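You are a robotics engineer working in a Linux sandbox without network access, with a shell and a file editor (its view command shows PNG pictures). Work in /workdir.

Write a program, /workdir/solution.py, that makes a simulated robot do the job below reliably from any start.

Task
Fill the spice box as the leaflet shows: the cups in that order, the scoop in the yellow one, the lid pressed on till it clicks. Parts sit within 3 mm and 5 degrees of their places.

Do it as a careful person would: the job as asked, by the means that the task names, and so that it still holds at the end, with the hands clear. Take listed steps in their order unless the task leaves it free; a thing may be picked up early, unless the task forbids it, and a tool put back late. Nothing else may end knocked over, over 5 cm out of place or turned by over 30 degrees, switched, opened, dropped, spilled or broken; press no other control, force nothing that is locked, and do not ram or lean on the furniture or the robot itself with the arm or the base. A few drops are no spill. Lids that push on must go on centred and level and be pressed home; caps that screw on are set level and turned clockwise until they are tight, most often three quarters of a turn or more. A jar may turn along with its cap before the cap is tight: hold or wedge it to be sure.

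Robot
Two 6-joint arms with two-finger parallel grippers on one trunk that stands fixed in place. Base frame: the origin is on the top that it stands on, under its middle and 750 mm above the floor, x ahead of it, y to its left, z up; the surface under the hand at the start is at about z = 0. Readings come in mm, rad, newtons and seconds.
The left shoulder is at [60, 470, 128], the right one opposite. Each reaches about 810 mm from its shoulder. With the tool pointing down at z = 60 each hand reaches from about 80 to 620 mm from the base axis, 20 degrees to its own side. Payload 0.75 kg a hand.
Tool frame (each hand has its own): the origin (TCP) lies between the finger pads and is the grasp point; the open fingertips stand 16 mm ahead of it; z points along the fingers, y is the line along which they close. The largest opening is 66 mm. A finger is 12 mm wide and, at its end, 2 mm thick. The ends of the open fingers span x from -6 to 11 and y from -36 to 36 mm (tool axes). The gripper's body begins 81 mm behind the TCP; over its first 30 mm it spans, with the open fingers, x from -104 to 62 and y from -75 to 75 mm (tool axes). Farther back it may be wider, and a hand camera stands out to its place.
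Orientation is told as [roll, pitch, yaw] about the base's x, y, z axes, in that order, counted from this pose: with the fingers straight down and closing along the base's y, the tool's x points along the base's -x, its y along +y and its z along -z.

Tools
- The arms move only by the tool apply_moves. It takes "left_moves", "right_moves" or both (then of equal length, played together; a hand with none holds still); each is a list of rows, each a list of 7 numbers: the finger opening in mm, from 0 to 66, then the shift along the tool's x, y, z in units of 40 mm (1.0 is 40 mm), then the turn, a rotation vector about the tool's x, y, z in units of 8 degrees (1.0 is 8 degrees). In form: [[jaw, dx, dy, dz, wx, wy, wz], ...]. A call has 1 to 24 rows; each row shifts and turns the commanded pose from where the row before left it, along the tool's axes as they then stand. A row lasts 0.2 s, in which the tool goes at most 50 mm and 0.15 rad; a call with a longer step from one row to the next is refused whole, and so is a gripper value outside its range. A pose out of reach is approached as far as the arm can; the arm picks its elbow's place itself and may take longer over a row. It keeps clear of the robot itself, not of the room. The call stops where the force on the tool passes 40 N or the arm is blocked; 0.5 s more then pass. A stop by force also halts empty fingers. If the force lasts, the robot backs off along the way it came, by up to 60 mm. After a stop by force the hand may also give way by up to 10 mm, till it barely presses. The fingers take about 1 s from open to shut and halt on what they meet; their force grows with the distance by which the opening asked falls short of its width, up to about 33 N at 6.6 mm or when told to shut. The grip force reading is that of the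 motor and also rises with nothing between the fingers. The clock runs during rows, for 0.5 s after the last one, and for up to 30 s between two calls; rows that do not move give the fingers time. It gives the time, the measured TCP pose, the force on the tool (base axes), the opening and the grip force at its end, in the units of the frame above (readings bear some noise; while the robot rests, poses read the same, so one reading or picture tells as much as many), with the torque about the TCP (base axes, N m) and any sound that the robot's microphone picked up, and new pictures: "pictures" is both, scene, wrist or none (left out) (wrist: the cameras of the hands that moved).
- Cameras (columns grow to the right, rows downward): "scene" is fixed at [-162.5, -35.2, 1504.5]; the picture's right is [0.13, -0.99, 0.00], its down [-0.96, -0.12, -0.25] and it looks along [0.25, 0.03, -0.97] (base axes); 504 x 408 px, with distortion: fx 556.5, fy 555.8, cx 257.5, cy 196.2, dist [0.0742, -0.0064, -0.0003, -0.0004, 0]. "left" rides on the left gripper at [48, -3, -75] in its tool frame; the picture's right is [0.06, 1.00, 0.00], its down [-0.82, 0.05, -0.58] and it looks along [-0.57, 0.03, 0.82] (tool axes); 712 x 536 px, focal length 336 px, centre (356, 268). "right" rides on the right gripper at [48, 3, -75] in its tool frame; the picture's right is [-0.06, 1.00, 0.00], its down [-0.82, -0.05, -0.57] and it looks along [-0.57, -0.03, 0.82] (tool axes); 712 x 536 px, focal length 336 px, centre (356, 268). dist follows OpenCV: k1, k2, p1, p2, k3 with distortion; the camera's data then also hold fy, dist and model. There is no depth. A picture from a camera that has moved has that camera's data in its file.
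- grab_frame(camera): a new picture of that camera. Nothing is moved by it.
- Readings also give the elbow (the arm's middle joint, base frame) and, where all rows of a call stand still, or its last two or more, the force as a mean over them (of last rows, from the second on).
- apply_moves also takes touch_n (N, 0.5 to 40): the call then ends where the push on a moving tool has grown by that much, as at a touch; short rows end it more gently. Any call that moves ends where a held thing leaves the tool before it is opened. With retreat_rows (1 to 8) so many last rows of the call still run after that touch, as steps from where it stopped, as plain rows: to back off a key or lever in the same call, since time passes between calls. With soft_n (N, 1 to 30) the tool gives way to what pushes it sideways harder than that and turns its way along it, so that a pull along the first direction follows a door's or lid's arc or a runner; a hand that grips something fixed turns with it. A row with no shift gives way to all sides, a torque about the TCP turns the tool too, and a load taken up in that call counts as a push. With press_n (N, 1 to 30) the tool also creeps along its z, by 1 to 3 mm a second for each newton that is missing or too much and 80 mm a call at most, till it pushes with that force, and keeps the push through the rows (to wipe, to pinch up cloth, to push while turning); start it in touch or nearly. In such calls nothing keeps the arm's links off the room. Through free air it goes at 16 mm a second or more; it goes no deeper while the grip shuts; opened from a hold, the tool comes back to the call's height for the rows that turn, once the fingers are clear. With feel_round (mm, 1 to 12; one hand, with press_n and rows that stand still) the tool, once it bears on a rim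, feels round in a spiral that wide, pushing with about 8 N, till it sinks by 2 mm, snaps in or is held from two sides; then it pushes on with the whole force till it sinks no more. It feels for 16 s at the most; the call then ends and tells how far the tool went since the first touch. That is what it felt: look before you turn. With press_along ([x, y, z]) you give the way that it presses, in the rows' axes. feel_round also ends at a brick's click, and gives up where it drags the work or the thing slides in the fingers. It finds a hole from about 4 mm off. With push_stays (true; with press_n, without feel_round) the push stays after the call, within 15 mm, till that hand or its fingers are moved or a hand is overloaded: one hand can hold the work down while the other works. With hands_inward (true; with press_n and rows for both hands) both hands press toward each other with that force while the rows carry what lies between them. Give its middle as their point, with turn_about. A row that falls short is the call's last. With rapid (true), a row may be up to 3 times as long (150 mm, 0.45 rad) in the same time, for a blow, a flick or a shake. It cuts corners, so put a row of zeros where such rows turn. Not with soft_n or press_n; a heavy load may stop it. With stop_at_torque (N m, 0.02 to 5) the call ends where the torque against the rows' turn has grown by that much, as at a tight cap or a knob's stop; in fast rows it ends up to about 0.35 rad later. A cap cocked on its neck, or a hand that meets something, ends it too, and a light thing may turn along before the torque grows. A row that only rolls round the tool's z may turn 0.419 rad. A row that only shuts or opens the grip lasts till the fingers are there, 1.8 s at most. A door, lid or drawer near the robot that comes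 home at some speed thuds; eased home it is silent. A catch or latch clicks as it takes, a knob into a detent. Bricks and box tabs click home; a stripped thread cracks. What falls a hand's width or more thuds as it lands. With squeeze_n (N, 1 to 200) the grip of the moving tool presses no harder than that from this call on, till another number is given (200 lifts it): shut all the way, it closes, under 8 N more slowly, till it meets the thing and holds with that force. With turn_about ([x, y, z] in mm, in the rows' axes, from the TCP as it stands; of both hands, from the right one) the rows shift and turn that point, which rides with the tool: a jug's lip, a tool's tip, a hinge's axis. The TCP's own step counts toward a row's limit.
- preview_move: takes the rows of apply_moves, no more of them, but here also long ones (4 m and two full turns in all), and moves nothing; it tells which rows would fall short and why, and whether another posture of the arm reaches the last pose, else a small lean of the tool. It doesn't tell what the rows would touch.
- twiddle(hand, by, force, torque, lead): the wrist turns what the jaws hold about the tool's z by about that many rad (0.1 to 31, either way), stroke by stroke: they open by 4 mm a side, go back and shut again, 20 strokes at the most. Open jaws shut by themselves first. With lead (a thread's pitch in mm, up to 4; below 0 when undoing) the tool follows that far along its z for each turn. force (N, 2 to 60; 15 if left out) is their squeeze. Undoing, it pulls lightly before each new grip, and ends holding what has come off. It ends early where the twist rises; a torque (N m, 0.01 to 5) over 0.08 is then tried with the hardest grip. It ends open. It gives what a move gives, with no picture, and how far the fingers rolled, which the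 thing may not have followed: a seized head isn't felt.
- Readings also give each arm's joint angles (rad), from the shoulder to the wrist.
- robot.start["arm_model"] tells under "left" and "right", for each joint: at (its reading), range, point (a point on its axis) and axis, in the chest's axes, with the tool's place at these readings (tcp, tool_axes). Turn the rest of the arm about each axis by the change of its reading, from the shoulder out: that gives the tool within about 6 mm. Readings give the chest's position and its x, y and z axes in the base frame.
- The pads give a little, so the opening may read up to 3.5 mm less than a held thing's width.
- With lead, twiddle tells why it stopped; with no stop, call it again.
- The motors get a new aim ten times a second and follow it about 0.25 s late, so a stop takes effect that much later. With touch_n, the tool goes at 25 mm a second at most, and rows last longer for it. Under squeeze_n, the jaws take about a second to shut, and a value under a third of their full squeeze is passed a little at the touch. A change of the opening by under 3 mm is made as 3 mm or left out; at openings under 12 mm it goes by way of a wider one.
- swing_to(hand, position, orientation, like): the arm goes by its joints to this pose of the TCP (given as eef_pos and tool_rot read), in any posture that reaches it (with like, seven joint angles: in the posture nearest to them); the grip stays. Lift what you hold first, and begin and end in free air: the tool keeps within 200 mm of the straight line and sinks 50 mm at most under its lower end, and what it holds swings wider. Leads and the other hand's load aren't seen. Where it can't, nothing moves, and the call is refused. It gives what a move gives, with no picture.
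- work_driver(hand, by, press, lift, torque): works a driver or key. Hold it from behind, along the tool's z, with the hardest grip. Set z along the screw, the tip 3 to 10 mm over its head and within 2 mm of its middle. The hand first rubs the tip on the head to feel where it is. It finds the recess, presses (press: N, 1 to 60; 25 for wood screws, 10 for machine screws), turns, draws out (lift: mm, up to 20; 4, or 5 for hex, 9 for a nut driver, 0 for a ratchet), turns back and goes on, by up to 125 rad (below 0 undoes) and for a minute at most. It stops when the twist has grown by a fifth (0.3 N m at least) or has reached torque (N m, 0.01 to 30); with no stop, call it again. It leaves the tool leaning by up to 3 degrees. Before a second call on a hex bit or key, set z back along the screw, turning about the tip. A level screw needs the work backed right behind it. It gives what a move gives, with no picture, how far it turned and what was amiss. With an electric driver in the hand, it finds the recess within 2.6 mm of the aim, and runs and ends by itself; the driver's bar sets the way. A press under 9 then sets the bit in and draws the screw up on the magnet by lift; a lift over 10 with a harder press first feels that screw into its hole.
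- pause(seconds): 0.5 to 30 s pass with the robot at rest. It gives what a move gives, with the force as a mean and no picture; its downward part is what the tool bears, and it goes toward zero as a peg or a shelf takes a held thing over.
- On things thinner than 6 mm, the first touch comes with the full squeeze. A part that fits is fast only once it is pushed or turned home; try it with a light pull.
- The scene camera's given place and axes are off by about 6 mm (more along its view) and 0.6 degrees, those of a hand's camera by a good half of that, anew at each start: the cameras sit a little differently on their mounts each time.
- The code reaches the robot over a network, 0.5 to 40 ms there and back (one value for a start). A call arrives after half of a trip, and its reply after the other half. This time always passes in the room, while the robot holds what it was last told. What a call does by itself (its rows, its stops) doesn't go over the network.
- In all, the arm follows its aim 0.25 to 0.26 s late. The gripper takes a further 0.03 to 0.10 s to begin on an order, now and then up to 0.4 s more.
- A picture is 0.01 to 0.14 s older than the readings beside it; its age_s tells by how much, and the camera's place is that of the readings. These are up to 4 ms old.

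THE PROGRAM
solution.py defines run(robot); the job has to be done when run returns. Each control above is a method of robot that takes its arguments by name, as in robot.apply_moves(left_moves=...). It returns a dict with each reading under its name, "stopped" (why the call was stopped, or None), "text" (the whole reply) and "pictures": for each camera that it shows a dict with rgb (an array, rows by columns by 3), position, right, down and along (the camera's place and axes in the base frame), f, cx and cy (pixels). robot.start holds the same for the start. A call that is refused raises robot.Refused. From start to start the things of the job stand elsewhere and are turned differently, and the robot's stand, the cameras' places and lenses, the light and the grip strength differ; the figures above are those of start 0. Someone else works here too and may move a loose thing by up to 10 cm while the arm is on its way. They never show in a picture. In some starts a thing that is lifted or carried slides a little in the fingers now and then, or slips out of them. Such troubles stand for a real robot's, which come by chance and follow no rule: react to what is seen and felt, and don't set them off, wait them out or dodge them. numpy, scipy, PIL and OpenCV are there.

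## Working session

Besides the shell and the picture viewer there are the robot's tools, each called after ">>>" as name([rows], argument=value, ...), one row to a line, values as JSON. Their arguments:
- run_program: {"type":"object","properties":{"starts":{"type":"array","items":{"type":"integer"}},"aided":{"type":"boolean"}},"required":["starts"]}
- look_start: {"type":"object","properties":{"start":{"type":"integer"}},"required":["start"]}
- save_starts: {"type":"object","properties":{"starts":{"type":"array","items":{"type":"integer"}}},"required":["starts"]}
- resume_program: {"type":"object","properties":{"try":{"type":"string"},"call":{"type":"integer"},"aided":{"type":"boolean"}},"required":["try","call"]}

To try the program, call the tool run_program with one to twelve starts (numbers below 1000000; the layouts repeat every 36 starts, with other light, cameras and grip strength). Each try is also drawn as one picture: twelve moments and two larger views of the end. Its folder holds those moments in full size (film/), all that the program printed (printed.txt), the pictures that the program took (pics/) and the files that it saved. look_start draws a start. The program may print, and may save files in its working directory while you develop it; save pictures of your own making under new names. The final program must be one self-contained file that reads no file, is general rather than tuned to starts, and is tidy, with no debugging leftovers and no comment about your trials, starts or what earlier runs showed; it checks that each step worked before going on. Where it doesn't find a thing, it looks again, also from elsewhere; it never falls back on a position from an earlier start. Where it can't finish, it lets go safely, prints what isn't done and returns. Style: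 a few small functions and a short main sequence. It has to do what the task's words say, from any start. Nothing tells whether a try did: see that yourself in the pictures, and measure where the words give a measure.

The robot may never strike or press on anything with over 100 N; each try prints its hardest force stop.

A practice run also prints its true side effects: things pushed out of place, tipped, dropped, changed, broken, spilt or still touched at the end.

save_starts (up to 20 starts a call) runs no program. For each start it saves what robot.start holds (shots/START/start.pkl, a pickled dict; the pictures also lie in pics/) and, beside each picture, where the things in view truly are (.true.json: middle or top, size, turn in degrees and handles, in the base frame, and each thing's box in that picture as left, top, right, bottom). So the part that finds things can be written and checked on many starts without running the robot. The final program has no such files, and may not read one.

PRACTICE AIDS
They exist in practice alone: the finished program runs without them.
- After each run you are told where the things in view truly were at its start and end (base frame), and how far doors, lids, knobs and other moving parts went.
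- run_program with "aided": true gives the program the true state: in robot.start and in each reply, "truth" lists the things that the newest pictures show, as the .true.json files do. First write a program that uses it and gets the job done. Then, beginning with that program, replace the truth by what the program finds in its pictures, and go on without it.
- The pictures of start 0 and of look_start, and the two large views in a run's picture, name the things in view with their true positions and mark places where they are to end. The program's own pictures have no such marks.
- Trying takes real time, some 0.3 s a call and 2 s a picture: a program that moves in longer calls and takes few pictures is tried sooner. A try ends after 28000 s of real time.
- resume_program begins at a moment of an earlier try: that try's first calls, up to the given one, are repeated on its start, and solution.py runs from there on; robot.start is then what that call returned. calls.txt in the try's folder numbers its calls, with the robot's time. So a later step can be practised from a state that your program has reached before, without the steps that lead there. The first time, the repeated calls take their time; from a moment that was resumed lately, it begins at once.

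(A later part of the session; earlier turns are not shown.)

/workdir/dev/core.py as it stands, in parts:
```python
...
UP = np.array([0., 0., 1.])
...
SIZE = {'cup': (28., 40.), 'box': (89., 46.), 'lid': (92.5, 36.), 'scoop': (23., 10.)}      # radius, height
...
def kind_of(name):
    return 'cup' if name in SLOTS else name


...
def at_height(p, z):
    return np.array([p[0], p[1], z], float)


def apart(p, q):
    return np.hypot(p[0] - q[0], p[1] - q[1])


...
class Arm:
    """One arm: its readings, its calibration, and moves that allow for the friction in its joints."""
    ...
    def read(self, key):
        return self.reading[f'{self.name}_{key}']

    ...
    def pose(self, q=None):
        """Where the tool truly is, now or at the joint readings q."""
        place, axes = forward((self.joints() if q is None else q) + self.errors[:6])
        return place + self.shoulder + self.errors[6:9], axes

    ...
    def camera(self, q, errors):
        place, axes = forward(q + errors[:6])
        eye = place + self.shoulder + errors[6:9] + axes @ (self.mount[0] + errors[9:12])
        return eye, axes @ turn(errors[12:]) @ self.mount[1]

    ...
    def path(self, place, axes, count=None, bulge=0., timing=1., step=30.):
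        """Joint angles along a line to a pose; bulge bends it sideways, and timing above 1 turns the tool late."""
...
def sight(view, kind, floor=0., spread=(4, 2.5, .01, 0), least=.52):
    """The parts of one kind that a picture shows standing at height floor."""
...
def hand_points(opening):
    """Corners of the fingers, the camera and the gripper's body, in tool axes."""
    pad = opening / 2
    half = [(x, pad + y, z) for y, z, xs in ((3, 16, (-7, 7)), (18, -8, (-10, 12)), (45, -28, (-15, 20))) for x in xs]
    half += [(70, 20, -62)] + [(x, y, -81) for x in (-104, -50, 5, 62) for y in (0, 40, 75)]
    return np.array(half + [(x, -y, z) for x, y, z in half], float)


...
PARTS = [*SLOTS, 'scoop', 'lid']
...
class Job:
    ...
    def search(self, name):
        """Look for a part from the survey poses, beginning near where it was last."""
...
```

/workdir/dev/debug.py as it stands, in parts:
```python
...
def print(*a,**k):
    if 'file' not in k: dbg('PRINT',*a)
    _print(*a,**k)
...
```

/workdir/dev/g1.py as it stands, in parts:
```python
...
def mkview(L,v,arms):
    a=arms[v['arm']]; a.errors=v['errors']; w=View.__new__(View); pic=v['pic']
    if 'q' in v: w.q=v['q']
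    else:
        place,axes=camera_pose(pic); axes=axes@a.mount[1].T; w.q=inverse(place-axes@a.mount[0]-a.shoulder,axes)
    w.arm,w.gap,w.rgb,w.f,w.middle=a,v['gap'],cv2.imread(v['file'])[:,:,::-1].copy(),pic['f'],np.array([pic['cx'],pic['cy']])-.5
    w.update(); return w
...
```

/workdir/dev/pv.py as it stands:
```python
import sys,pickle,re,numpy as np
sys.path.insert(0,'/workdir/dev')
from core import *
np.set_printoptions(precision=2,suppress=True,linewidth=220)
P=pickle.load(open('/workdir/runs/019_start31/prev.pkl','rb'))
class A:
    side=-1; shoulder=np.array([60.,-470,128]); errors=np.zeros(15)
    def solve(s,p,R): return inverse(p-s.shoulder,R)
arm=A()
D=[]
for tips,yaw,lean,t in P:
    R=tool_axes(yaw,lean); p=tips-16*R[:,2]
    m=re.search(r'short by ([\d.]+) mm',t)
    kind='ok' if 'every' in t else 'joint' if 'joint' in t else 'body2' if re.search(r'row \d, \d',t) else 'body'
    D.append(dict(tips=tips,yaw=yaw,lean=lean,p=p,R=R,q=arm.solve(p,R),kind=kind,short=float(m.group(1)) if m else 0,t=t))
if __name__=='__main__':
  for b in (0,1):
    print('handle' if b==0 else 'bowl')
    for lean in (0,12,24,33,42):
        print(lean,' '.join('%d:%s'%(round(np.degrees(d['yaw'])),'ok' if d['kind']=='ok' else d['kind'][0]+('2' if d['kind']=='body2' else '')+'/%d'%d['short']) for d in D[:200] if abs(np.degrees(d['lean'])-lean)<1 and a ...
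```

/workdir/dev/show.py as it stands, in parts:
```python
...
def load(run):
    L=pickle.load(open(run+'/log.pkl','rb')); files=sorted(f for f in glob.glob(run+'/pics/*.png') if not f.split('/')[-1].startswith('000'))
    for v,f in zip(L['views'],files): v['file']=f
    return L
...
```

```bash
cd /workdir; cat > dev/pv3.py <<'E'
from pv import *
from scipy.optimize import differential_evolution, minimize
S=[d for d in D if d['kind'] in('ok','body')]
# poses: (p,R,label) label 0: at onset, 1: free
on=[(d['p']+d['short']*UP,d['R']) for d in S if d['kind']=='body' and d['short']<88]
fr=[(d['p']+h*UP,d['R']) for d in S if d['kind']=='ok' for h in (0,45,90)]+[(d['p']+90*UP,d['R']) for d in S if d['kind']=='body']
print(len(on),len(fr))
hand=hand_points(24)
for p,R in on[::6]:
    pts=p+hand@R.T-at_height(arm.shoulder,0); r=np.hypot(pts[:,0],pts[:,1]); 
    lo=np.argmin(np.maximum(r-108,pts[:,2]-60)); hi=np.argmin(r)
    tips=p+16*R[:,2]-at_height(arm.shoulder,0)
    print('tips r %.0f z %.0f'%(np.hypot(*tips[:2]),tips[2]),'| low',hand[lo],'r %.0f z %.0f'%(r[lo],pts[lo,2]),'| near',hand[hi],'r %.0f z %.0f'%(r[hi],pts[hi,2]), 'bear %.0f'%np.degrees(np.arctan2(tips[1],tips[0])))
E
cd dev; python3 pv3.py; grep -n -B12 -m1 "reach" ../runs/018_start31/out.txt | cut -c1-200
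```

```text
360 1048
tips r 135 z 86 | low [ -7. -15.  16.] r 122 z 86 | near [  5. -75. -81.] r 61 z 183 bear 63
tips r 132 z 88 | low [ 7. 15. 16.] r 135 z 88 | near [ 62. -75. -81.] r 48 z 185 bear 72
tips r 132 z 71 | low [ 7. 15. 16.] r 121 z 71 | near [ 70.  20. -62.] r 60 z 149 bear 72
tips r 132 z 85 | low [-7. 15. 16.] r 116 z 85 | near [-50.  75. -81.] r 49 z 182 bear 72
tips r 135 z 57 | low [ -7. -15.  16.] r 122 z 57 | near [-104.  -75.  -81.] r 17 z 154 bear 63
tips r 135 z 86 | low [ -7. -15.  16.] r 119 z 86 | near [  5. -75. -81.] r 62 z 183 bear 63
tips r 132 z 88 | low [ -7. -15.  16.] r 125 z 87 | near [ 62. -75. -81.] r 50 z 196 bear 72
tips r 135 z 68 | low [ 7. 15. 16.] r 119 z 69 | near [ 62.  75. -81.] r 56 z 176 bear 63
tips r 132 z 85 | low [-7. 15. 16.] r 116 z 84 | near [-50.  75. -81.] r 54 z 169 bear 72
tips r 135 z 82 | low [ -7. -15.  16.] r 126 z 81 | near [-104.  -40.  -81.] r 18 z 155 bear 63
tips r 132 z 89 | low [ -7. -15.  16.] r 116 z 88 | near [-50. -75. -81.] r 35 z 173 bear 72
tips r 135 z 86 | low [ -7. -15.  16.] r 130 z 83 | near [ 62. -75. -81.] r 83 z 200 bear 63
tips r 135 z 85 | low [-7. 15. 16.] r 124 z 82 | near [ 62.  75. -81.] r 62 z 199 bear 63
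tips r 132 z 85 | low [-7. 15. 16.] r 116 z 82 | near [  5.  75. -81.] r 50 z 176 bear 72
tips r 132 z 82 | low [ -7. -15.  16.] r 118 z 79 | near [-50. -75. -81.] r 20 z 150 bear 72
tips r 135 z 88 | low [ -7. -15.  16.] r 125 z 84 | near [ 62. -75. -81.] r 79 z 203 bear 63
tips r 135 z 84 | low [-7. 15. 16.] r 124 z 80 | near [ 62.  75. -81.] r 74 z 199 bear 63
tips r 132 z 85 | low [-7. 15. 16.] r 116 z 81 | near [  5.  75. -81.] r 49 z 169 bear 72
tips r 135 z 87 | low [ -7. -15.  16.] r 125 z 82 | near [ 62. -75. -81.] r 94 z 201 bear 63
tips r 135 z 87 | low [-7. 15. 16.] r 121 z 82 | near [ 62.  75. -81.] r 68 z 201 bear 63
tips r 196 z 12 | low [-104.   75.  -81.] r 77 z 58 | near [-104.   75.  -81.] r 77 z 58 bear 32
tips r 160 z 39 | low [-15.  57. -28.] r 120 z 83 | near [-104.   75.  -81.] r 32 z 136 bear 59
tips r 186 z 13 | low [-104.  -40.  -81.] r 103 z 59 | near [-104.  -75.  -81.] r 68 z 59 bear 82
tips r 153 z 82 | low [-7. 15. 16.] r 136 z 79 | near [  5.  75. -81.] r 71 z 173 bear 38
tips r 170 z 47 | low [-15.  57. -28.] r 105 z 81 | near [-50.  75. -81.] r 71 z 115 bear 72
tips r 162 z 39 | low [-15. -57. -28.] r 126 z 79 | near [ 62. -75. -81.] r 78 z 147 bear 67
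tips r 122 z 86 | low [-7. 15. 16.] r 133 z 86 | near [ 70. -20. -62.] r 49 z 164 bear 43
tips r 119 z 92 | low [-7. 15. 16.] r 120 z 88 | near [ 70.  20. -62.] r 103 z 196 bear 90
tips r 145 z 69 | low [-7. 15. 16.] r 130 z 68 | near [-104.   75.  -81.] r 25 z 142 bear 103
tips r 162 z 47 | low [-15.  57. -28.] r 107 z 81 | near [  5.  75. -81.] r 90 z 138 bear 56
tips r 163 z 45 | low [12. 30. -8.] r 130 z 69 | near [ 62.  75. -81.] r 77 z 142 bear 86
tips r 126 z 85 | low [-7. 15. 16.] r 110 z 82 | near [  5.  75. -81.] r 44 z 176 bear 48
tips r 156 z 69 | low [-10. -30.  -8.] r 122 z 87 | near [-104.  -75.  -81.] r 36 z 115 bear 87
tips r 118 z 85 | low [-7. 15. 16.] r 130 z 82 | near [ 70. -20. -62.] r 81 z 185 bear 29
tips r 185 z 42 | low [-15.  57. -28.] r 125 z 76 | near [-104.   75.  -81.] r 46 z 88 bear 99
tips r 122 z 87 | low [-7. 15. 16.] r 120 z 83 | near [ 70.  20. -62.] r 103 z 191 bear 47
tips r 124 z 87 | low [ -7. -15.  16.] r 126 z 86 | near [ 70. -20. -62.] r 68 z 178 bear 66
tips r 145 z 78 | low [-7. 15. 16.] r 129 z 77 | near [-50.  75. -81.] r 43 z 162 bear 36
tips r 124 z 76 | low [ -7. -15.  16.] r 112 z 76 | near [-104.  -40.  -81.] r 17 z 173 bear 64
tips r 126 z 91 | low [-7. 15. 16.] r 130 z 91 | near [ 70.  20. -62.] r 53 z 169 bear 103
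tips r 196 z 55 | low [-104.    0.  -81.] r 110 z 72 | near [-104.  -75.  -81.] r 40 z 72 bear 77
tips r 157 z 40 | low [-15.  57. -28.] r 112 z 74 | near [ 62.  75. -81.] r 80 z 154 bear 77
tips r 171 z 69 | low [-104.    0.  -81.] r 85 z 86 | near [-104.  -75.  -81.] r 12 z 86 bear 98
tips r 184 z 39 | low [-15. -57. -28.] r 126 z 73 | near [-104.  -75.  -81.] r 42 z 85 bear 44
tips r 151 z 68 | low [-10.  30.  -8.] r 115 z 86 | near [-50.  75. -81.] r 46 z 136 bear 76
tips r 198 z 30 | low [-104.   40.  -81.] r 86 z 76 | near [-104.   75.  -81.] r 52 z 76 bear 93
tips r 117 z 90 | low [-7. 15. 16.] r 119 z 90 | near [-104.  -40.  -81.] r 10 z 187 bear 94
tips r 124 z 85 | low [ -7. -15.  16.] r 108 z 85 | near [-50. -75. -81.] r 52 z 182 bear 50
tips r 125 z 88 | low [-7. 15. 16.] r 114 z 87 | near [-104.   40.  -81.] r 4 z 161 bear 40
tips r 166 z 37 | low [-15. -57. -28.] r 109 z 81 | near [-50. -75. -81.] r 78 z 134 bear 58
tips r 137 z 41 | low [12. 30. -8.] r 122 z 65 | near [ 70.  20. -62.] r 65 z 119 bear 24
tips r 187 z 53 | low [-104.   75.  -81.] r 95 z 70 | near [-50.  75. -81.] r 85 z 102 bear 44
tips r 141 z 85 | low [  7. -15.  16.] r 125 z 86 | near [ 62. -75. -81.] r 63 z 193 bear 35
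tips r 169 z 48 | low [-10. -30.  -8.] r 138 z 72 | near [  5. -75. -81.] r 96 z 145 bear 38
tips r 125 z 91 | low [-7. 15. 16.] r 110 z 90 | near [-50.  75. -81.] r 26 z 175 bear 98
tips r 138 z 85 | low [-7. 15. 16.] r 122 z 84 | near [-50.  75. -81.] r 38 z 169 bear 40
tips r 155 z 60 | low [-10. -30.  -8.] r 124 z 74 | near [ 62. -75. -81.] r 80 z 175 bear 90
tips r 124 z 88 | low [-7. 15. 16.] r 121 z 88 | near [ 62.  75. -81.] r 37 z 185 bear 23
tips r 181 z 54 | low [-15. -57. -28.] r 136 z 88 | near [-104.  -75.  -81.] r 33 z 100 bear 96
tips r 122 z 89 | low [-7. 15. 16.] r 123 z 86 | near [ 70.  20. -62.] r 85 z 189 bear 77
67- 188 #94    note must[4.3 1.5] turm[4.7 0.1]
68- 190 #95    follow ~ r 2 [147.8 -83.2  65.2] e [-0.   0.1  1.4] x [-1 -1  6 -2 -4  2] +++--- F [0.2, 1.9, 3.9]
69- 191 #96    follow ~ r 2 [147.8 -83.9  56.8] e [-0.6 -0.2 -0.4] x [-1  1  0 -1  2  2] +++--- F [0.8, 1.9, 4.2]
70- 192 #97    follow ~ r 2 [148.1 -82.7  48.7] e [ 0.4 -0.1 -0.1] x [-1 -1  4 -1 -1  2] +++--- F [0.3, 2.8, 3.9]
71- 193 #98    follow ~ r 2 [148.1 -83.   44.7] e [-0.2 -0.1 -0.4] x [-1 -3  5  0 -4  2] +++--- F [0.0, 2.8, 4.5]
72- 193 #98    glide True miss [ 0.2  0.1 -0.3] tilt [ 0.2  0.2 -0.3]
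73- 195 #99   grip (0, 20) gap 54.5 17.9 [148.5 -82.9  44.5] F [-0.2, -2.7, 5.7]
74- 197 #100   follow  r 8 [148.1 -83.2 108.3] e [-0.4  0.3 -2.2] x [-1 -6  0  1 -2  2] +---+- F [0.1, 0.0, -6.9]
75- 201 #101   follow  r 14 [312.9 -27.3 108.6] e [-1.7 -1.  -1.9] x [ 2  1 -8 -2  1  1] ++-+++ F [-7.6, -13.9, -3.9]
76- 202 #102   follow  r 3 [313.4 -26.1  96.1] e [-0.4 -0.8 -3.3] x [ 1 -4 -4  1  3  0] +++--+ F [2.8, 4.7, 3.0]
77- 202 #102   > line_up turmeric
78- 203 #104    look view 26 right
79: 203 #104    fit 48 reach 20 at [315.11 -24.2   50.82] shift [ 0.55 -0.11 -0.46] tilt [-0.2 -0.2  0. ] score 0.55 seen 0.75
```

View /workdir/shots/31/pics/000_scene.png

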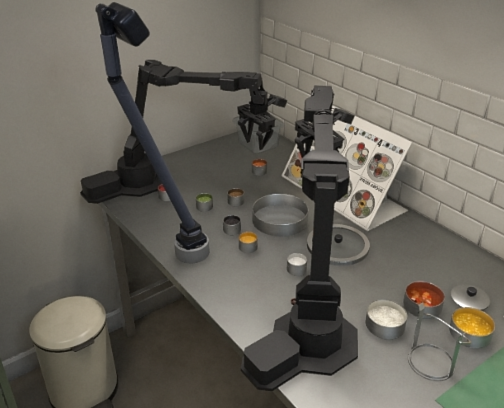

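```bash
cd /workdir; cat > dev/pv4.py <<'E'
from pv import *
from scipy.optimize import differential_evolution, minimize
S=[d for d in D if d['kind'] in('ok','body')]
hand=hand_points(24)
hs=np.array([0,15,30,45,60,75,90.])
pts=np.array([[d['p']+h*UP+hand@d['R'].T-at_height(arm.shoulder,0) for h in hs] for d in S])
bad=np.array([d['kind']=='body' for d in S])
r=np.hypot(pts[...,0],pts[...,1]); z=pts[...,2]
def clear(x):
    R1,H1,R2=x[:3]
    return np.minimum(np.maximum(r-R1,z-H1),r-R2).min((1,2))
def loss(x):
    c=clear(x); return np.log1p(np.exp(np.where(bad,c,-c)/2)).sum()
res=differential_evolution(loss,[(90,150),(50,110),(0,100)],seed=0,tol=1e-3); print(res.x,res.fun)
c=clear(res.x)
for lo in range(-12,14,2): m=(c>=lo)&(c<lo+2); print(lo,m.sum(),bad[m].sum())
print('false ok',(bad&(c>0)).sum(),'false bad',(~bad&(c<0)).sum())
# direction dependence
ang=np.arctan2(pts[...,1],pts[...,0])
def clear2(x):
    H1,R2=x[:2]; R=np.interp(np.degrees(ang),np.arange(-15,136,15),x[2:])
    return np.minimum(np.maximum(r-R,z-H1),r-R2).min((1,2))
res=differential_evolution(lambda x:np.log1p(np.exp(np.where(bad,1,-1)*clear2(x)/2)).sum(),[(50,110),(0,100)]+[(90,170)]*11,seed=0,maxiter=60,popsize=8); print(res.x,res.fun)
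c=clear2(res.x)
for lo in range(-12,14,2): m=(c>=lo)&(c<lo+2); print(lo,m.sum(),bad[m].sum())
print('false ok',(bad&(c>0)).sum(),'false bad',(~bad&(c<0)).sum())
E
cd dev; time python3 pv4.py
```

```text
[117.47  75.    37.4 ] 95.55745960483588
-12 22 21
-10 12 12
-8 24 22
-6 17 10
-4 23 18
-2 13 11
0 21 7
2 20 9
4 24 4
6 8 0
8 17 0
10 11 0
12 9 0
false ok 20 false bad 17
[ 77.55  36.36 118.44 114.17 123.07 124.82 121.26 111.88 107.18 108.08 122.37  90.   121.41] 68.02591946222412
-12 15 15
-10 15 14
-8 17 16
-6 19 18
-4 27 20
-2 26 19
0 9 1
2 14 2
4 12 2
6 8 2
8 14 0
10 12 0
12 20 0
false ok 7 false bad 17
real	0m23.778s
user	0m19.595s
sys	0m7.375s
```

```bash
cd /workdir; cat dev/g1.py | head -40; cat dev/h4.py; cat dev/sub.py; ls runs | tail -20
```

```text
import sys,pickle,types; sys.path.insert(0,'/workdir/dev')
from show import *
import core
np.set_printoptions(precision=1,suppress=True,linewidth=200)
def mkview(L,v,arms):
    a=arms[v['arm']]; a.errors=v['errors']; w=View.__new__(View); pic=v['pic']
    if 'q' in v: w.q=v['q']
    else:
        place,axes=camera_pose(pic); axes=axes@a.mount[1].T; w.q=inverse(place-axes@a.mount[0]-a.shoulder,axes)
    w.arm,w.gap,w.rgb,w.f,w.middle=a,v['gap'],cv2.imread(v['file'])[:,:,::-1].copy(),pic['f'],np.array([pic['cx'],pic['cy']])-.5
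    w.update(); return w
def inspections(run):
    L=load('/workdir/runs/'+run); arms={n:Arm(types.SimpleNamespace(start=L['start']),n) for n in('left','right')}
    for v in L['views']:
        if v['gap']<60: continue
        T={n:np.array(t['centre'][:2]) for n,t in v['truth'].items()}
        F=[f for f in v['fits'] if f[3] in(14,) and f[2][0]<3 and len(f[0][0])>=96]
        if not F or 'box' not in T: continue
        w=mkview(L,v,arms); box=at_height(F[0][4][0],0); D=[]
        for n in SLOTS:
            if n in T and apart(T[n],T['box'])<70:
                m=fit(w,outline(('cup',np.zeros(3))),box+at_height(T[n]-T['box'],4),(1.5,1,0,0),8)
                if m.score>.5 and m.seen>.6: D.append(m.place-at_height(T[n]-T['box'],4))
        if len(D)>=2: yield v,w,np.mean(D,0)
if __name__=='__main__':
  for run in sys.argv[1:]:
    last=None
    for v,w,c in inspections(run):
        if last is not None and np.linalg.norm(w.place-last)<12: continue
        last=w.place
        look=at_height(w.axes[:,2],0); R=about_z(-np.arctan2(look[1],look[0])); out=[]
        for sp in((1,.3,0,0),(1,2,0,0)):
            m=fit(w,outline(('box',np.zeros(3))),c,sp,5); out.append('%s %.2f/%.2f'%(R@(m.place-c),m.score,m.seen))
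        sh=outline(('box',np.zeros(3))); rays=w.rays(m.pixels)@w.axes.T; P=w.place+rays*(45.3+c[2]-w.place[2])/rays[:,2:]-c; P=P@R.T
        ang=np.degrees(np.arctan2(P[:,1],P[:,0])); r=np.hypot(P[:,0],P[:,1])
        print(v['n'],v['arm'][0],'eye',(R@(w.place-c)).round(),'z %.1f'%c[2],*out,'r far/side/near',*['%.1f'%np.median(r[k]) if k.sum()>3 else '-' for k in(abs(ang)<45,(abs(ang)>60)&(abs(ang)<120),abs(ang)>135)])
import sys; sys.path.insert(0,'/workdir/dev')
from g1 import *
import inspect as I,glob
from collections import defaultdict
src=I.getsource(core.rim_evidence); K={}
for k in(8,4):
    g=dict(core.__dict__); exec(src.replace('+ 8)','+ %g)'%k),g); K[k]=g['rim_evidence']
rng=np.random.default_rng(0); E=defaultdict(list)
for run in sys.argv[1:]:
    L=load('/workdir/runs/'+run); arms={n:Arm(types.SimpleNamespace(start=L['start']),n) for n in('left','right')}
    for v in L['views'][24:]:
        if v['gap']<60: continue
        w=mkview(L,v,arms); T={n:(np.array(t['centre'])-SIZE[kind_of(n)][1]/2*UP,t['yaw']) for n,t in v['truth'].items() if n in PARTS+['box']}
        F=[Fit(*f[4]) for f in v['fits'] if f[3] in(12,5) or f[3]==14 and f[2][0]<3]
        if not F: continue
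        m=F[0] if len(F)>4 else F[-1]; n0=min(T,key=lambda n:np.linalg.norm(T[n][0]-m.place)); off=at_height(m.place-T[n0][0],0)
        if np.linalg.norm(off)>12: continue
        for n,(p,yaw) in T.items():
            if n=='box' or apart(p+off,w.place+.6*(w.place[2]-p[2])*w.axes[:,2])>(90 if p[2] else 70): continue
            kind=kind_of(n); tag=('salt' if n=='salt' else kind)+(' in' if p[2] else '')
            a=heading(rng.uniform(0,7))
            for k in K:
                core.rim_evidence=K[k]
                for what,d in(('true',0),('near',25 if kind!='scoop' else 9),('far',75 if kind!='scoop' else 57)):
                    if kind=='scoop': m=fit(w,scoop_outline(np.radians(yaw)),p+off+d*a,(1.5,.2,0,.05),5)
                    else: m=fit(w,outline((kind,np.zeros(3))),p+off+d*a,(2,.7,0,0),12)
                    if m.seen>.45 and (d==0 or min(apart(m.place-off,q[0]) for nn,q in T.items() if kind_of(nn)==kind)>7): E[tag,k,what].append(m.score)
for tag in sorted({t[0] for t in E}):
    for k in K: print('%-9s'%tag,k,'  '.join('%s n%d %s'%(wh,len(E[tag,k,wh]),np.percentile(E[tag,k,wh],q).round(2).tolist()) for wh,q in(('true',[0,3,50]),('near',[50,97,100]),('far',[50,97,100]))))
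def sub(p,*pairs):
    p='/workdir/src/'+p; s=open(p).read()
    for a,b in zip(pairs[::2],pairs[1::2]):
        assert s.count(a)==1,(p,a,s.count(a)); s=s.replace(a,b)
    open(p,'w').write(s)
016_start14
016_start3
016_start5
017_start1
017_start13
017_start17
017_start25
017_start28
017_start31
017_start32
017_start6
018_start1
018_start17
018_start24
018_start28
018_start29
018_start31
018_start32
018_start33
019_start31
```

```bash
cd /workdir; cat > dev/h5.py <<'E'
import sys; sys.path.insert(0,'/workdir/dev')
from g1 import *
from collections import defaultdict
out={}
for run in sys.argv[2:]:
    L=load('/workdir/runs/'+run); arms={n:Arm(types.SimpleNamespace(start=L['start']),n) for n in('left','right')}
    V=L['views']; err={}
    for v in V[24:]: err.setdefault(v['arm'],v['errors'])
    if len(err)<2: 
        txt=open('/workdir/runs/'+run+'/out.txt').read(); print(run,'one arm only',list(err))
    T={n:np.array(t['centre'])-SIZE[kind_of(n)][1]/2*UP for n,t in V[23]['truth'].items() if n in PARTS+['box']}
    R=[]
    for i,v in enumerate(V[:24]):
        if v['arm'] not in err: continue
        v['errors']=err[v['arm']]; w=mkview(L,v,arms)
        for kind in SIZE:
            for s in sight(w,kind,least=.25):
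                if abs(s.pose.place[2])<7: R.append((i,s.name,s.pose.place,s.match.score,s.match.seen,s.name in T and apart(s.pose.place,T[s.name])<14))
    out[run]=R
pickle.dump(out,open(sys.argv[1],'wb'))
E
cd dev; (python3 h5.py /tmp/h5a.pkl 018_start1 018_start17 018_start24 018_start28 016_start3 016_start14 & python3 h5.py /tmp/h5b.pkl 018_start29 018_start31 018_start32 018_start33 016_start5; wait); python3 - <<'E'
import pickle,numpy as np
O={**pickle.load(open('/tmp/h5a.pkl','rb')),**pickle.load(open('/tmp/h5b.pkl','rb'))}
for run,R in O.items():
    print(run)
    for n in ('salt','mustard','scoop','lid','box'):
        print('   ',n,'true',sorted([round(r[3],2) for r in R if r[1]==n and r[5]],reverse=True)[:8])
    print('    false',[(r[1],round(r[3],2),r[2][:2].round().tolist()) for r in sorted(R,key=lambda r:-r[3]) if not r[5]][:7])
E
```

```text
018_start1
    salt true [np.float64(0.84), np.float64(0.81), np.float64(0.8), np.float64(0.77), np.float64(0.73), np.float64(0.71), np.float64(0.68)]
    mustard true [np.float64(0.81), np.float64(0.75), np.float64(0.73), np.float64(0.62)]
    scoop true [np.float64(0.86), np.float64(0.82), np.float64(0.79), np.float64(0.74), np.float64(0.67), np.float64(0.65), np.float64(0.63), np.float64(0.61)]
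    lid true [np.float64(0.81), np.float64(0.81), np.float64(0.79), np.float64(0.79), np.float64(0.79), np.float64(0.78), np.float64(0.76), np.float64(0.75)]
    box true [np.float64(0.72), np.float64(0.72), np.float64(0.66), np.float64(0.66), np.float64(0.65), np.float64(0.62), np.float64(0.58), np.float64(0.54)]
    false [('box', np.float64(0.6), [345.0, -204.0]), ('box', np.float64(0.56), [338.0, -181.0]), ('salt', np.float64(0.55), [501.0, -115.0]), ('salt', np.float64(0.52), [516.0, -36.0]), ('salt', np.float64(0.49), [513.0, -146.0]), ('cumin', np.float64(0.48), [512.0, -137.0]), ('cumin', np.float64(0.48), [501.0, -127.0])]
018_start17
    salt true [np.float64(0.7), np.float64(0.66), np.float64(0.65), np.float64(0.64), np.float64(0.63), np.float64(0.56), np.float64(0.54), np.float64(0.48)]
    mustard true [np.float64(0.91), np.float64(0.9), np.float64(0.82), np.float64(0.76), np.float64(0.73), np.float64(0.4)]
    scoop true [np.float64(0.54), np.float64(0.48), np.float64(0.44), np.float64(0.44), np.float64(0.43), np.float64(0.42), np.float64(0.4), np.float64(0.39)]
    lid true [np.float64(0.62), np.float64(0.62), np.float64(0.62), np.float64(0.58), np.float64(0.57), np.float64(0.56)]
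    box true [np.float64(0.73), np.float64(0.69), np.float64(0.66), np.float64(0.63), np.float64(0.61), np.float64(0.53), np.float64(0.47), np.float64(0.43)]
    false [('box', np.float64(0.49), [500.0, -343.0]), ('cumin', np.float64(0.48), [442.0, -53.0]), ('salt', np.float64(0.47), [479.0, 111.0]), ('box', np.float64(0.46), [492.0, -341.0]), ('salt', np.float64(0.45), [478.0, 142.0]), ('salt', np.float64(0.44), [150.0, -14.0]), ('salt', np.float64(0.43), [515.0, -7.0])]
018_start24
    salt true [np.float64(0.89), np.float64(0.87), np.float64(0.87), np.float64(0.86), np.float64(0.83), np.float64(0.74), np.float64(0.66)]
    mustard true [np.float64(0.91), np.float64(0.89), np.float64(0.89), np.float64(0.88), np.float64(0.84), np.float64(0.8), np.float64(0.79), np.float64(0.78)]
    scoop true [np.float64(0.71), np.float64(0.67), np.float64(0.56), np.float64(0.56), np.float64(0.54), np.float64(0.52), np.float64(0.51), np.float64(0.49)]
    lid true [np.float64(0.8), np.float64(0.78), np.float64(0.77), np.float64(0.76), np.float64(0.76), np.float64(0.74), np.float64(0.74), np.float64(0.74)]
    box true [np.float64(0.75), np.float64(0.7), np.float64(0.7), np.float64(0.66), np.float64(0.65), np.float64(0.64), np.float64(0.63), np.float64(0.59)]
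    false [('cumin', np.float64(0.5), [531.0, -154.0]), ('cumin', np.float64(0.49), [516.0, -186.0]), ('cumin', np.float64(0.47), [552.0, -171.0]), ('scoop', np.float64(0.46), [548.0, -174.0]), ('salt', np.float64(0.45), [562.0, -1.0]), ('cumin', np.float64(0.45), [516.0, -186.0]), ('mustard', np.float64(0.43), [527.0, -58.0])]
018_start28
    salt true [np.float64(0.89), np.float64(0.89), np.float64(0.88), np.float64(0.87), np.float64(0.86), np.float64(0.86), np.float64(0.82)]
    mustard true [np.float64(0.91), np.float64(0.88), np.float64(0.87), np.float64(0.86), np.float64(0.83), np.float64(0.82), np.float64(0.81), np.float64(0.78)]
    scoop true [np.float64(0.81), np.float64(0.7), np.float64(0.65), np.float64(0.65), np.float64(0.65), np.float64(0.61), np.float64(0.55), np.float64(0.54)]
    lid true [np.float64(0.85), np.float64(0.79), np.float64(0.79), np.float64(0.76), np.float64(0.76), np.float64(0.74), np.float64(0.72), np.float64(0.72)]
    box true [np.float64(0.77), np.float64(0.76), np.float64(0.66), np.float64(0.65), np.float64(0.65), np.float64(0.59), np.float64(0.58), np.float64(0.58)]
    false [('salt', np.float64(0.54), [517.0, -173.0]), ('salt', np.float64(0.48), [558.0, 14.0]), ('box', np.float64(0.43), [332.0, -212.0]), ('salt', np.float64(0.42), [472.0, 144.0]), ('salt', np.float64(0.4), [519.0, 29.0]), ('chilli', np.float64(0.4), [583.0, -147.0]), ('salt', np.float64(0.39), [522.0, -70.0])]
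016_start3
    salt true [np.float64(0.86), np.float64(0.85), np.float64(0.83), np.float64(0.82), np.float64(0.77), np.float64(0.64), np.float64(0.63), np.float64(0.62)]
    mustard true [np.float64(0.91), np.float64(0.89), np.float64(0.89), np.float64(0.87), np.float64(0.83), np.float64(0.68)]
    scoop true [np.float64(0.81), np.float64(0.78), np.float64(0.76), np.float64(0.71), np.float64(0.71), np.float64(0.67), np.float64(0.58), np.float64(0.55)]
    lid true [np.float64(0.77), np.float64(0.74), np.float64(0.72), np.float64(0.71), np.float64(0.71), np.float64(0.69), np.float64(0.6)]
    box true [np.float64(0.74), np.float64(0.7), np.float64(0.67), np.float64(0.64), np.float64(0.63), np.float64(0.61), np.float64(0.6), np.float64(0.6)]
    false [('cumin', np.float64(0.46), [516.0, -182.0]), ('salt', np.float64(0.44), [542.0, -28.0]), ('salt', np.float64(0.42), [558.0, 2.0]), ('chilli', np.float64(0.41), [584.0, -181.0]), ('cumin', np.float64(0.41), [517.0, -180.0]), ('salt', np.float64(0.39), [649.0, -54.0]), ('salt', np.float64(0.38), [514.0, -73.0])]
016_start14
    salt true [np.float64(0.9), np.float64(0.89), np.float64(0.87), np.float64(0.7), np.float64(0.69), np.float64(0.66), np.float64(0.64), np.float64(0.64)]
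    mustard true [np.float64(0.92), np.float64(0.91), np.float64(0.9), np.float64(0.9), np.float64(0.9), np.float64(0.9), np.float64(0.87), np.float64(0.85)]
    scoop true [np.float64(0.9), np.float64(0.85), np.float64(0.78), np.float64(0.7), np.float64(0.64), np.float64(0.58), np.float64(0.57), np.float64(0.54)]
    lid true [np.float64(0.85), np.float64(0.83), np.float64(0.77), np.float64(0.77), np.float64(0.76), np.float64(0.76), np.float64(0.75), np.float64(0.75)]
    box true [np.float64(0.8), np.float64(0.75), np.float64(0.73), np.float64(0.71), np.float64(0.69), np.float64(0.69), np.float64(0.67), np.float64(0.64)]
    false [('salt', np.float64(0.55), [513.0, -31.0]), ('cumin', np.float64(0.54), [503.0, -129.0]), ('salt', np.float64(0.5), [520.0, -34.0]), ('salt', np.float64(0.48), [516.0, 83.0]), ('salt', np.float64(0.48), [518.0, -143.0]), ('salt', np.float64(0.46), [562.0, 55.0]), ('cumin', np.float64(0.45), [520.0, -137.0])]
018_start29
    salt true [np.float64(0.58), np.float64(0.58), np.float64(0.51)]
    mustard true [np.float64(0.91), np.float64(0.9), np.float64(0.89), np.float64(0.87), np.float64(0.87), np.float64(0.86), np.float64(0.83), np.float64(0.8)]
    scoop true [np.float64(0.64), np.float64(0.61), np.float64(0.6), np.float64(0.58), np.float64(0.56), np.float64(0.54), np.float64(0.45), np.float64(0.35)]
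    lid true [np.float64(0.75), np.float64(0.71), np.float64(0.69), np.float64(0.68), np.float64(0.67), np.float64(0.65), np.float64(0.64), np.float64(0.62)]
    box true [np.float64(0.74), np.float64(0.68), np.float64(0.67), np.float64(0.66), np.float64(0.66), np.float64(0.62), np.float64(0.57), np.float64(0.52)]
    false [('box', np.float64(0.53), [320.0, -239.0]), ('salt', np.float64(0.47), [565.0, -9.0]), ('salt', np.float64(0.44), [522.0, 19.0]), ('scoop', np.float64(0.4), [348.0, 69.0]), ('scoop', np.float64(0.4), [555.0, 63.0]), ('cumin', np.float64(0.36), [155.0, 30.0]), ('salt', np.float64(0.36), [479.0, 101.0])]
018_start31
    salt true [np.float64(0.88), np.float64(0.88), np.float64(0.87), np.float64(0.86), np.float64(0.86), np.float64(0.86), np.float64(0.84), np.float64(0.64)]
    mustard true [np.float64(0.93), np.float64(0.91), np.float64(0.88), np.float64(0.85), np.float64(0.84), np.float64(0.82), np.float64(0.8), np.float64(0.73)]
    scoop true [np.float64(0.69), np.float64(0.68), np.float64(0.66), np.float64(0.51), np.float64(0.44)]
    lid true [np.float64(0.84), np.float64(0.81), np.float64(0.8), np.float64(0.79), np.float64(0.79), np.float64(0.77), np.float64(0.77), np.float64(0.75)]
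    box true [np.float64(0.71), np.float64(0.7), np.float64(0.7), np.float64(0.69), np.float64(0.69), np.float64(0.68), np.float64(0.67), np.float64(0.66)]
    false [('salt', np.float64(0.55), [492.0, 14.0]), ('cumin', np.float64(0.48), [521.0, -183.0]), ('cumin', np.float64(0.47), [521.0, -184.0]), ('scoop', np.float64(0.46), [525.0, -137.0]), ('scoop', np.float64(0.44), [542.0, -165.0]), ('salt', np.float64(0.43), [527.0, -74.0]), ('salt', np.float64(0.43), [527.0, 18.0])]
018_start32
    salt true [np.float64(0.88), np.float64(0.84), np.float64(0.82), np.float64(0.82), np.float64(0.76), np.float64(0.62), np.float64(0.61)]
    mustard true [np.float64(0.9), np.float64(0.89), np.float64(0.89), np.float64(0.87), np.float64(0.86), np.float64(0.84), np.float64(0.83), np.float64(0.8)]
    scoop true [np.float64(0.77), np.float64(0.74), np.float64(0.69), np.float64(0.68), np.float64(0.65), np.float64(0.65), np.float64(0.65), np.float64(0.64)]
    lid true [np.float64(0.83), np.float64(0.82), np.float64(0.78), np.float64(0.77), np.float64(0.76), np.float64(0.76), np.float64(0.76), np.float64(0.76)]
    box true [np.float64(0.79), np.float64(0.79), np.float64(0.75), np.float64(0.73), np.float64(0.73), np.float64(0.72), np.float64(0.68), np.float64(0.66)]
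    false [('cumin', np.float64(0.55), [509.0, 14.0]), ('cumin', np.float64(0.55), [498.0, 36.0]), ('salt', np.float64(0.53), [552.0, 203.0]), ('box', np.float64(0.5), [357.0, -5.0]), ('cumin', np.float64(0.49), [548.0, 33.0]), ('salt', np.float64(0.46), [247.0, -458.0]), ('cumin', np.float64(0.45), [501.0, 31.0])]
018_start33
    salt true [np.float64(0.88), np.float64(0.85), np.float64(0.81), np.float64(0.7), np.float64(0.64)]
    mustard true [np.float64(0.9), np.float64(0.88), np.float64(0.87), np.float64(0.86), np.float64(0.83)]
    scoop true [np.float64(0.84), np.float64(0.73), np.float64(0.7), np.float64(0.68), np.float64(0.68), np.float64(0.68), np.float64(0.67), np.float64(0.64)]
    lid true [np.float64(0.83), np.float64(0.8), np.float64(0.78), np.float64(0.77), np.float64(0.74), np.float64(0.74), np.float64(0.73), np.float64(0.73)]
    box true [np.float64(0.73), np.float64(0.73), np.float64(0.73), np.float64(0.72), np.float64(0.7), np.float64(0.7), np.float64(0.67), np.float64(0.62)]
    false [('salt', np.float64(0.51), [573.0, -15.0]), ('salt', np.float64(0.47), [514.0, 37.0]), ('salt', np.float64(0.47), [515.0, -81.0]), ('salt', np.float64(0.46), [520.0, 41.0]), ('salt', np.float64(0.46), [266.0, -583.0]), ('cumin', np.float64(0.45), [509.0, -82.0]), ('chilli', np.float64(0.43), [571.0, -42.0])]
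016_start5
    salt true [np.float64(0.89), np.float64(0.87), np.float64(0.78), np.float64(0.59), np.float64(0.34)]
    mustard true [np.float64(0.92), np.float64(0.91), np.float64(0.91), np.float64(0.89), np.float64(0.87), np.float64(0.85), np.float64(0.84), np.float64(0.83)]
    scoop true [np.float64(0.84), np.float64(0.82), np.float64(0.82), np.float64(0.81), np.float64(0.75), np.float64(0.71), np.float64(0.7), np.float64(0.6)]
    lid true [np.float64(0.81), np.float64(0.78), np.float64(0.78), np.float64(0.77), np.float64(0.76), np.float64(0.74), np.float64(0.74), np.float64(0.73)]
    box true [np.float64(0.79), np.float64(0.75), np.float64(0.69), np.float64(0.67), np.float64(0.66), np.float64(0.63), np.float64(0.63), np.float64(0.62)]
    false [('salt', np.float64(0.5), [560.0, -8.0]), ('salt', np.float64(0.49), [527.0, -70.0]), ('cumin', np.float64(0.48), [512.0, -191.0]), ('salt', np.float64(0.46), [522.0, -81.0]), ('cumin', np.float64(0.43), [510.0, -191.0]), ('box', np.float64(0.42), [528.0, 69.0]), ('scoop', np.float64(0.42), [541.0, -184.0])]
```

```bash
cd /workdir; cat > dev/lay.py <<'E'
import json,glob,pickle,re,numpy as np
def layouts():
    Lo={k:{} for k in range(36)}
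    def nm(t): return t['name'].replace('spice ','').replace('box lid','lid').replace(' cup','')
    for f in glob.glob('/workdir/shots/*/pics/*.true.json'):
        s=int(f.split('/')[3])%36; J=json.load(open(f))
        for t in (J if isinstance(J,list) else next(v for v in J.values() if isinstance(v,list))): Lo[s][nm(t)]=t
    for f in glob.glob('/workdir/runs/*/log.pkl'):
        s=int(re.search(r'start(\d+)',f).group(1))%36
        try: V=pickle.load(open(f,'rb'))['views']
        except Exception: continue
        if len(V)>23:
            for n,t in V[23]['truth'].items(): Lo[s].setdefault(n,t)
    return Lo
if __name__=='__main__':
    Lo=layouts(); P=['turmeric','cardamom','salt','chilli','cumin','mustard','lentil','scoop','lid']
    pickle.dump(Lo,open('/workdir/dev/layouts.pkl','wb'))
    print({n for L in Lo.values() for n in L})
    for s,L in Lo.items():
        b=np.array(L['box']['centre'][:2]) if 'box' in L else np.zeros(2)
        lf=[t for n,t in L.items() if 'leaf' in n]
        print(s,b,'missing',[n for n in P+['box'] if n not in L],'far',[(n,(L[n]['centre'][:2]-b).tolist()) for n in P if n in L and L[n]['centre'][0]-b[0]>90],[(( t['centre'][:2]-b).tolist(),t['size'],t['yaw']) for t in lf])
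E
python3 dev/lay.py
```

```text
{'clear tub', 'dal tin', 'box', 'lentil', 'tiffin carrier', 'mustard', 'turmeric', 'lid', 'cumin', 'scoop', 'box leaflet', 'salt', 'rice tin', 'pan lid', 'chilli', 'tiffin leaflet', 'tiffin lid', 'cardamom', 'stew tin'}
0 [0. 0.] missing ['box'] far [('turmeric', [239.0, -189.0]), ('cardamom', [327.0, 161.0]), ('salt', [225.0, -363.0]), ('chilli', [130.0, 255.0]), ('cumin', [141.0, -95.0]), ('mustard', [294.0, 253.0]), ('lentil', [150.0, 114.0]), ('scoop', [394.0, -174.0]), ('lid', [388.0, -371.0])] []
1 [310.  25.] missing [] far [('lentil', [104.0, 148.0])] [([274.0, 0.0], [420.0, 193.0, 265.0], -90.0)]
2 [310.  25.] missing [] far [('cumin', [96.0, 336.0])] [([274.0, 0.0], [420.0, 193.0, 265.0], -90.0)]
3 [311. -25.] missing [] far [('cardamom', [101.0, 244.0])] [([273.0, 0.0], [420.0, 193.0, 265.0], -90.0)]
4 [311. -25.] missing [] far [('lentil', [92.0, 180.0])] [([273.0, 0.0], [420.0, 193.0, 265.0], -90.0)]
5 [310. -25.] missing [] far [('cumin', [123.0, 273.0])] [([274.0, 0.0], [420.0, 193.0, 265.0], -90.0)]
6 [310.  75.] missing [] far [] [([274.0, 0.0], [420.0, 193.0, 265.0], -90.0), ([277.0, -880.0], [420.0, 193.0, 265.0], -90.0)]
7 [311. -25.] missing [] far [] [([275.0, 53.0], [420.0, 193.0, 265.0], -90.0)]
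8 [0. 0.] missing ['box'] far [('turmeric', [102.0, -331.0]), ('cardamom', [338.0, 146.0]), ('salt', [368.0, -438.0]), ('chilli', [384.0, 256.0]), ('cumin', [130.0, 43.0]), ('mustard', [204.0, 254.0]), ('lentil', [96.0, 310.0]), ('scoop', [182.0, -403.0]), ('lid', [363.0, -249.0])] []
9 [310. -25.] missing [] far [('chilli', [124.0, 171.0]), ('lentil', [132.0, 33.0])] [([274.0, 0.0], [420.0, 193.0, 265.0], -90.0)]
10 [311. -25.] missing [] far [('cumin', [99.0, 359.0])] [([228.0, 101.0], [420.0, 193.0, 265.0], -88.0)]
11 [310.  75.] missing [] far [('cumin', [96.0, 257.0]), ('scoop', [112.0, -174.0])] [([274.0, 0.0], [420.0, 193.0, 265.0], -90.0)]
12 [310.  75.] missing [] far [('cardamom', [92.0, 310.0])] [([274.0, 0.0], [420.0, 193.0, 265.0], -90.0)]
13 [311. -25.] missing [] far [('lentil', [165.0, 282.0])] [([273.0, 0.0], [420.0, 193.0, 265.0], -90.0)]
14 [310.  25.] missing [] far [('lentil', [122.0, 227.0])] [([274.0, 0.0], [420.0, 193.0, 265.0], -90.0)]
15 [310. -25.] missing [] far [('turmeric', [101.0, -418.0]), ('chilli', [103.0, 244.0])] []
16 [310. -25.] missing [] far [] [([254.0, 15.0], [420.0, 193.0, 265.0], -88.0)]
17 [310. -25.] missing [] far [('scoop', [149.0, -151.0]), ('lid', [218.0, -325.0])] [([219.0, 113.0], [420.0, 193.0, 265.0], -93.0)]
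18 [310.  75.] missing [] far [('cumin', [127.0, 285.0]), ('scoop', [183.0, -336.0])] [([274.0, 0.0], [420.0, 193.0, 265.0], -90.0)]
19 [311. -25.] missing [] far [('lid', [123.0, -358.0])] [([230.0, 68.0], [420.0, 193.0, 265.0], -93.0)]
20 [310.  25.] missing [] far [('lentil', [127.0, 313.0])] [([274.0, 0.0], [420.0, 193.0, 265.0], -90.0)]
21 [311. -25.] missing [] far [('mustard', [125.0, 289.0])] [([273.0, 0.0], [420.0, 193.0, 265.0], -90.0)]
22 [0. 0.] missing ['box'] far [('turmeric', [311.0, 247.0]), ('cardamom', [218.0, 259.0]), ('salt', [107.0, 142.0]), ('chilli', [350.0, 412.0]), ('cumin', [405.0, 253.0]), ('mustard', [317.0, 328.0]), ('lentil', [95.0, 329.0]), ('scoop', [320.0, -120.0]), ('lid', [139.0, -203.0])] []
23 [310. -25.] missing [] far [('lid', [162.0, -307.0])] [([249.0, 40.0], [420.0, 193.0, 265.0], -89.0)]
24 [311. -25.] missing [] far [('chilli', [107.0, 248.0]), ('scoop', [138.0, -65.0])] [([273.0, 0.0], [420.0, 193.0, 265.0], -90.0)]
25 [310. -25.] missing [] far [('mustard', [217.0, 307.0])] [([274.0, 0.0], [420.0, 193.0, 265.0], -90.0)]
26 [310.  25.] missing [] far [] [([274.0, 0.0], [420.0, 193.0, 265.0], -90.0)]
27 [311. -25.] missing [] far [('lid', [113.0, -340.0])] [([264.0, 6.0], [420.0, 193.0, 265.0], -92.0)]
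28 [310. -25.] missing [] far [('cumin', [108.0, 194.0]), ('lentil', [110.0, 304.0])] [([277.0, 16.0], [420.0, 193.0, 265.0], -90.0)]
29 [310. -25.] missing [] far [] [([274.0, 0.0], [420.0, 193.0, 265.0], -90.0)]
30 [311. -25.] missing [] far [('cumin', [127.0, 292.0]), ('lentil', [122.0, 179.0]), ('scoop', [104.0, -410.0])] [([273.0, 0.0], [420.0, 193.0, 265.0], -90.0)]
31 [310. -25.] missing [] far [('lentil', [134.0, 286.0])] [([274.0, 0.0], [420.0, 193.0, 265.0], -90.0)]
32 [310. 175.] missing [] far [('cumin', [100.0, 195.0])] [([274.0, 0.0], [420.0, 193.0, 265.0], -90.0), ([277.0, -880.0], [420.0, 193.0, 265.0], -90.0)]
33 [310.  75.] missing [] far [] [([274.0, 0.0], [420.0, 193.0, 265.0], -90.0), ([277.0, -880.0], [420.0, 193.0, 265.0], -90.0)]
34 [311. -25.] missing [] far [('lentil', [194.0, 313.0])] [([277.0, -7.0], [420.0, 193.0, 265.0], -90.0)]
35 [310. -25.] missing [] far [('cardamom', [98.0, 155.0]), ('lentil', [200.0, 261.0])] [([274.0, 0.0], [420.0, 193.0, 265.0], -90.0)]
```

```bash
cd /workdir/dev; cat > h6.py <<'E'
import sys; sys.path.insert(0,'/workdir/dev')
from g1 import *
O={**pickle.load(open('/tmp/h5a.pkl','rb')),**pickle.load(open('/tmp/h5b.pkl','rb'))}
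for run,R in O.items():
    L=load('/workdir/runs/'+run); arms={n:Arm(types.SimpleNamespace(start=L['start']),n) for n in('left','right')}
    eye=[arms[v['arm']].camera(v['q'],np.zeros(15))[0] for v in L['views'][:24]]
    w=[int(np.median(cv2.imread(v['file']))) for v in L['views'][:24:6]]
    F=[r for r in R if not r[5]]; out=set()
    for a in F:
        g=[b for b in F if b[1]==a[1] and apart(a[2],b[2])<6]
        if max(np.linalg.norm(eye[b[0]]-eye[a[0]]) for b in g)>80: out.add((a[1],tuple(sorted(float(round(b[3],2)) for b in g)),tuple(int(x) for x in (g[0][2][:2]/10).round()*10)))
    print(run,'white',w,out)
    print('     heights of false',[(r[1],round(float(r[2][2]),1)) for r in F if r[3]>.48], 'true z range',np.percentile([r[2][2] for r in R if r[5] and r[3]>.45],[0,2,98,100]))
E
python3 h6.py
```

```text
018_start1 white [100, 100, 116, 115] {('mustard', (0.28, 0.39), (10, 10)), ('salt', (0.36, 0.36), (250, -480)), ('salt', (0.26, 0.31), (560, 80)), ('lid', (0.27, 0.3), (310, 20))}
     heights of false [('salt', 0.7), ('box', -4.9), ('salt', -0.2), ('salt', 5.0), ('cumin', 0.4), ('box', -6.6)] true z range [-6.5 -6.1  1.   1.2]
018_start17 white [81, 88, 97, 87] {('lid', (0.29, 0.3), (310, -10)), ('lid', (0.25, 0.28, 0.29), (300, -10)), ('cumin', (0.25, 0.32, 0.36), (440, -80)), ('lid', (0.28, 0.29, 0.3), (300, -10)), ('lid', (0.25, 0.28), (300, -10)), ('cumin', (0.25, 0.32), (440, -80)), ('salt', (0.37, 0.4), (460, 50)), ('cumin', (0.32, 0.36), (450, -70))}
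     heights of false [('cumin', -1.3), ('box', -4.2)] true z range [-6.9 -6.9  1.4  1.5]
018_start24 white [77, 95, 116, 107] {('salt', (0.41, 0.43), (520, -80)), ('lid', (0.26, 0.28), (310, -10)), ('salt', (0.39, 0.41), (250, -550)), ('lid', (0.27, 0.3), (310, -30))}
     heights of false [('cumin', -3.3), ('cumin', -0.4)] true z range [-4.1 -2.4  0.9  2.5]
018_start28 white [80, 78, 94, 92] {('lid', (0.26, 0.28), (300, -30)), ('mustard', (0.25, 0.29), (0, 20)), ('salt', (0.33, 0.54), (520, -170)), ('lid', (0.26, 0.27), (320, -10))}
     heights of false [('salt', -0.8)] true z range [-4.9 -3.7  1.   1.5]
016_start3 white [93, 102, 126, 106] {('lid', (0.29, 0.29), (310, -10)), ('lid', (0.25, 0.26), (310, -30))}
     heights of false [] true z range [-4.1 -3.3  1.9  2. ]
016_start14 white [82, 87, 108, 106] {('lid', (0.28, 0.28, 0.28), (310, 30)), ('lid', (0.28, 0.28), (310, 30)), ('lid', (0.26, 0.29), (320, 50)), ('lid', (0.29, 0.3), (310, 20))}
     heights of false [('salt', 0.9), ('salt', 2.4), ('cumin', -0.1), ('salt', 0.7)] true z range [-2.3 -1.8  1.6  1.9]
018_start29 white [106, 107, 107, 110] {('box', (0.31, 0.33), (330, 30)), ('mustard', (0.29, 0.33), (-20, 0))}
     heights of false [('box', -3.8)] true z range [-6.8 -6.6  2.3  3.4]
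018_start31 white [84, 90, 107, 101] {('lid', (0.25, 0.27, 0.32), (320, -30)), ('cumin', (0.42, 0.47, 0.48), (520, -180)), ('box', (0.26, 0.36), (320, -70)), ('lid', (0.26, 0.27), (320, -40)), ('lid', (0.25, 0.27, 0.31, 0.32), (320, -30)), ('lid', (0.25, 0.27, 0.31), (320, -30))}
     heights of false [('cumin', -4.6), ('salt', 2.2)] true z range [-6.9 -6.7  1.9  3.6]
018_start32 white [81, 108, 102, 101] {('lid', (0.26, 0.36), (320, 180)), ('lid', (0.31, 0.31), (310, 190)), ('box', (0.29, 0.36), (360, -70)), ('cumin', (0.27, 0.37), (500, 330)), ('cumin', (0.27, 0.31, 0.37), (500, 330)), ('lentil', (0.26, 0.35, 0.36), (350, -330)), ('cumin', (0.45, 0.55), (500, 40)), ('lid', (0.26, 0.27, 0.29, 0.33), (310, 170)), ('lid', (0.26, 0.27, 0.33), (310, 170)), ('lid', (0.27, 0.29, 0.33), (310, 170)), ('cumin', (0.35, 0.39), (340, -340)), ('cumin', (0.27, 0.31), (500, 330)), ('mustard', (0.3, 0.3), (10, 20))}
     heights of false [('salt', -1.0), ('box', -1.3), ('cumin', -0.1), ('cumin', 1.9), ('cumin', -0.0)] true z range [-2.6 -1.9  0.9  1. ]
018_start33 white [92, 111, 102, 99] {('lid', (0.27, 0.31), (300, 80)), ('lid', (0.3, 0.3, 0.31), (300, 70)), ('lentil', (0.32, 0.32), (350, -430)), ('lid', (0.29, 0.3, 0.31, 0.31), (300, 70)), ('lid', (0.29, 0.3, 0.3, 0.31, 0.31), (300, 70)), ('lid', (0.27, 0.29, 0.3, 0.31, 0.31), (300, 80)), ('box', (0.29, 0.32), (310, 120)), ('lid', (0.29, 0.31), (310, 100))}
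     heights of false [('salt', 2.3)] true z range [-4.8 -2.1  0.7  2.2]
016_start5 white [81, 80, 103, 93] set()
     heights of false [('salt', -5.5), ('salt', 0.4), ('cumin', -0.5)] true z range [-2.7 -2.3  1.6  2.6]
```

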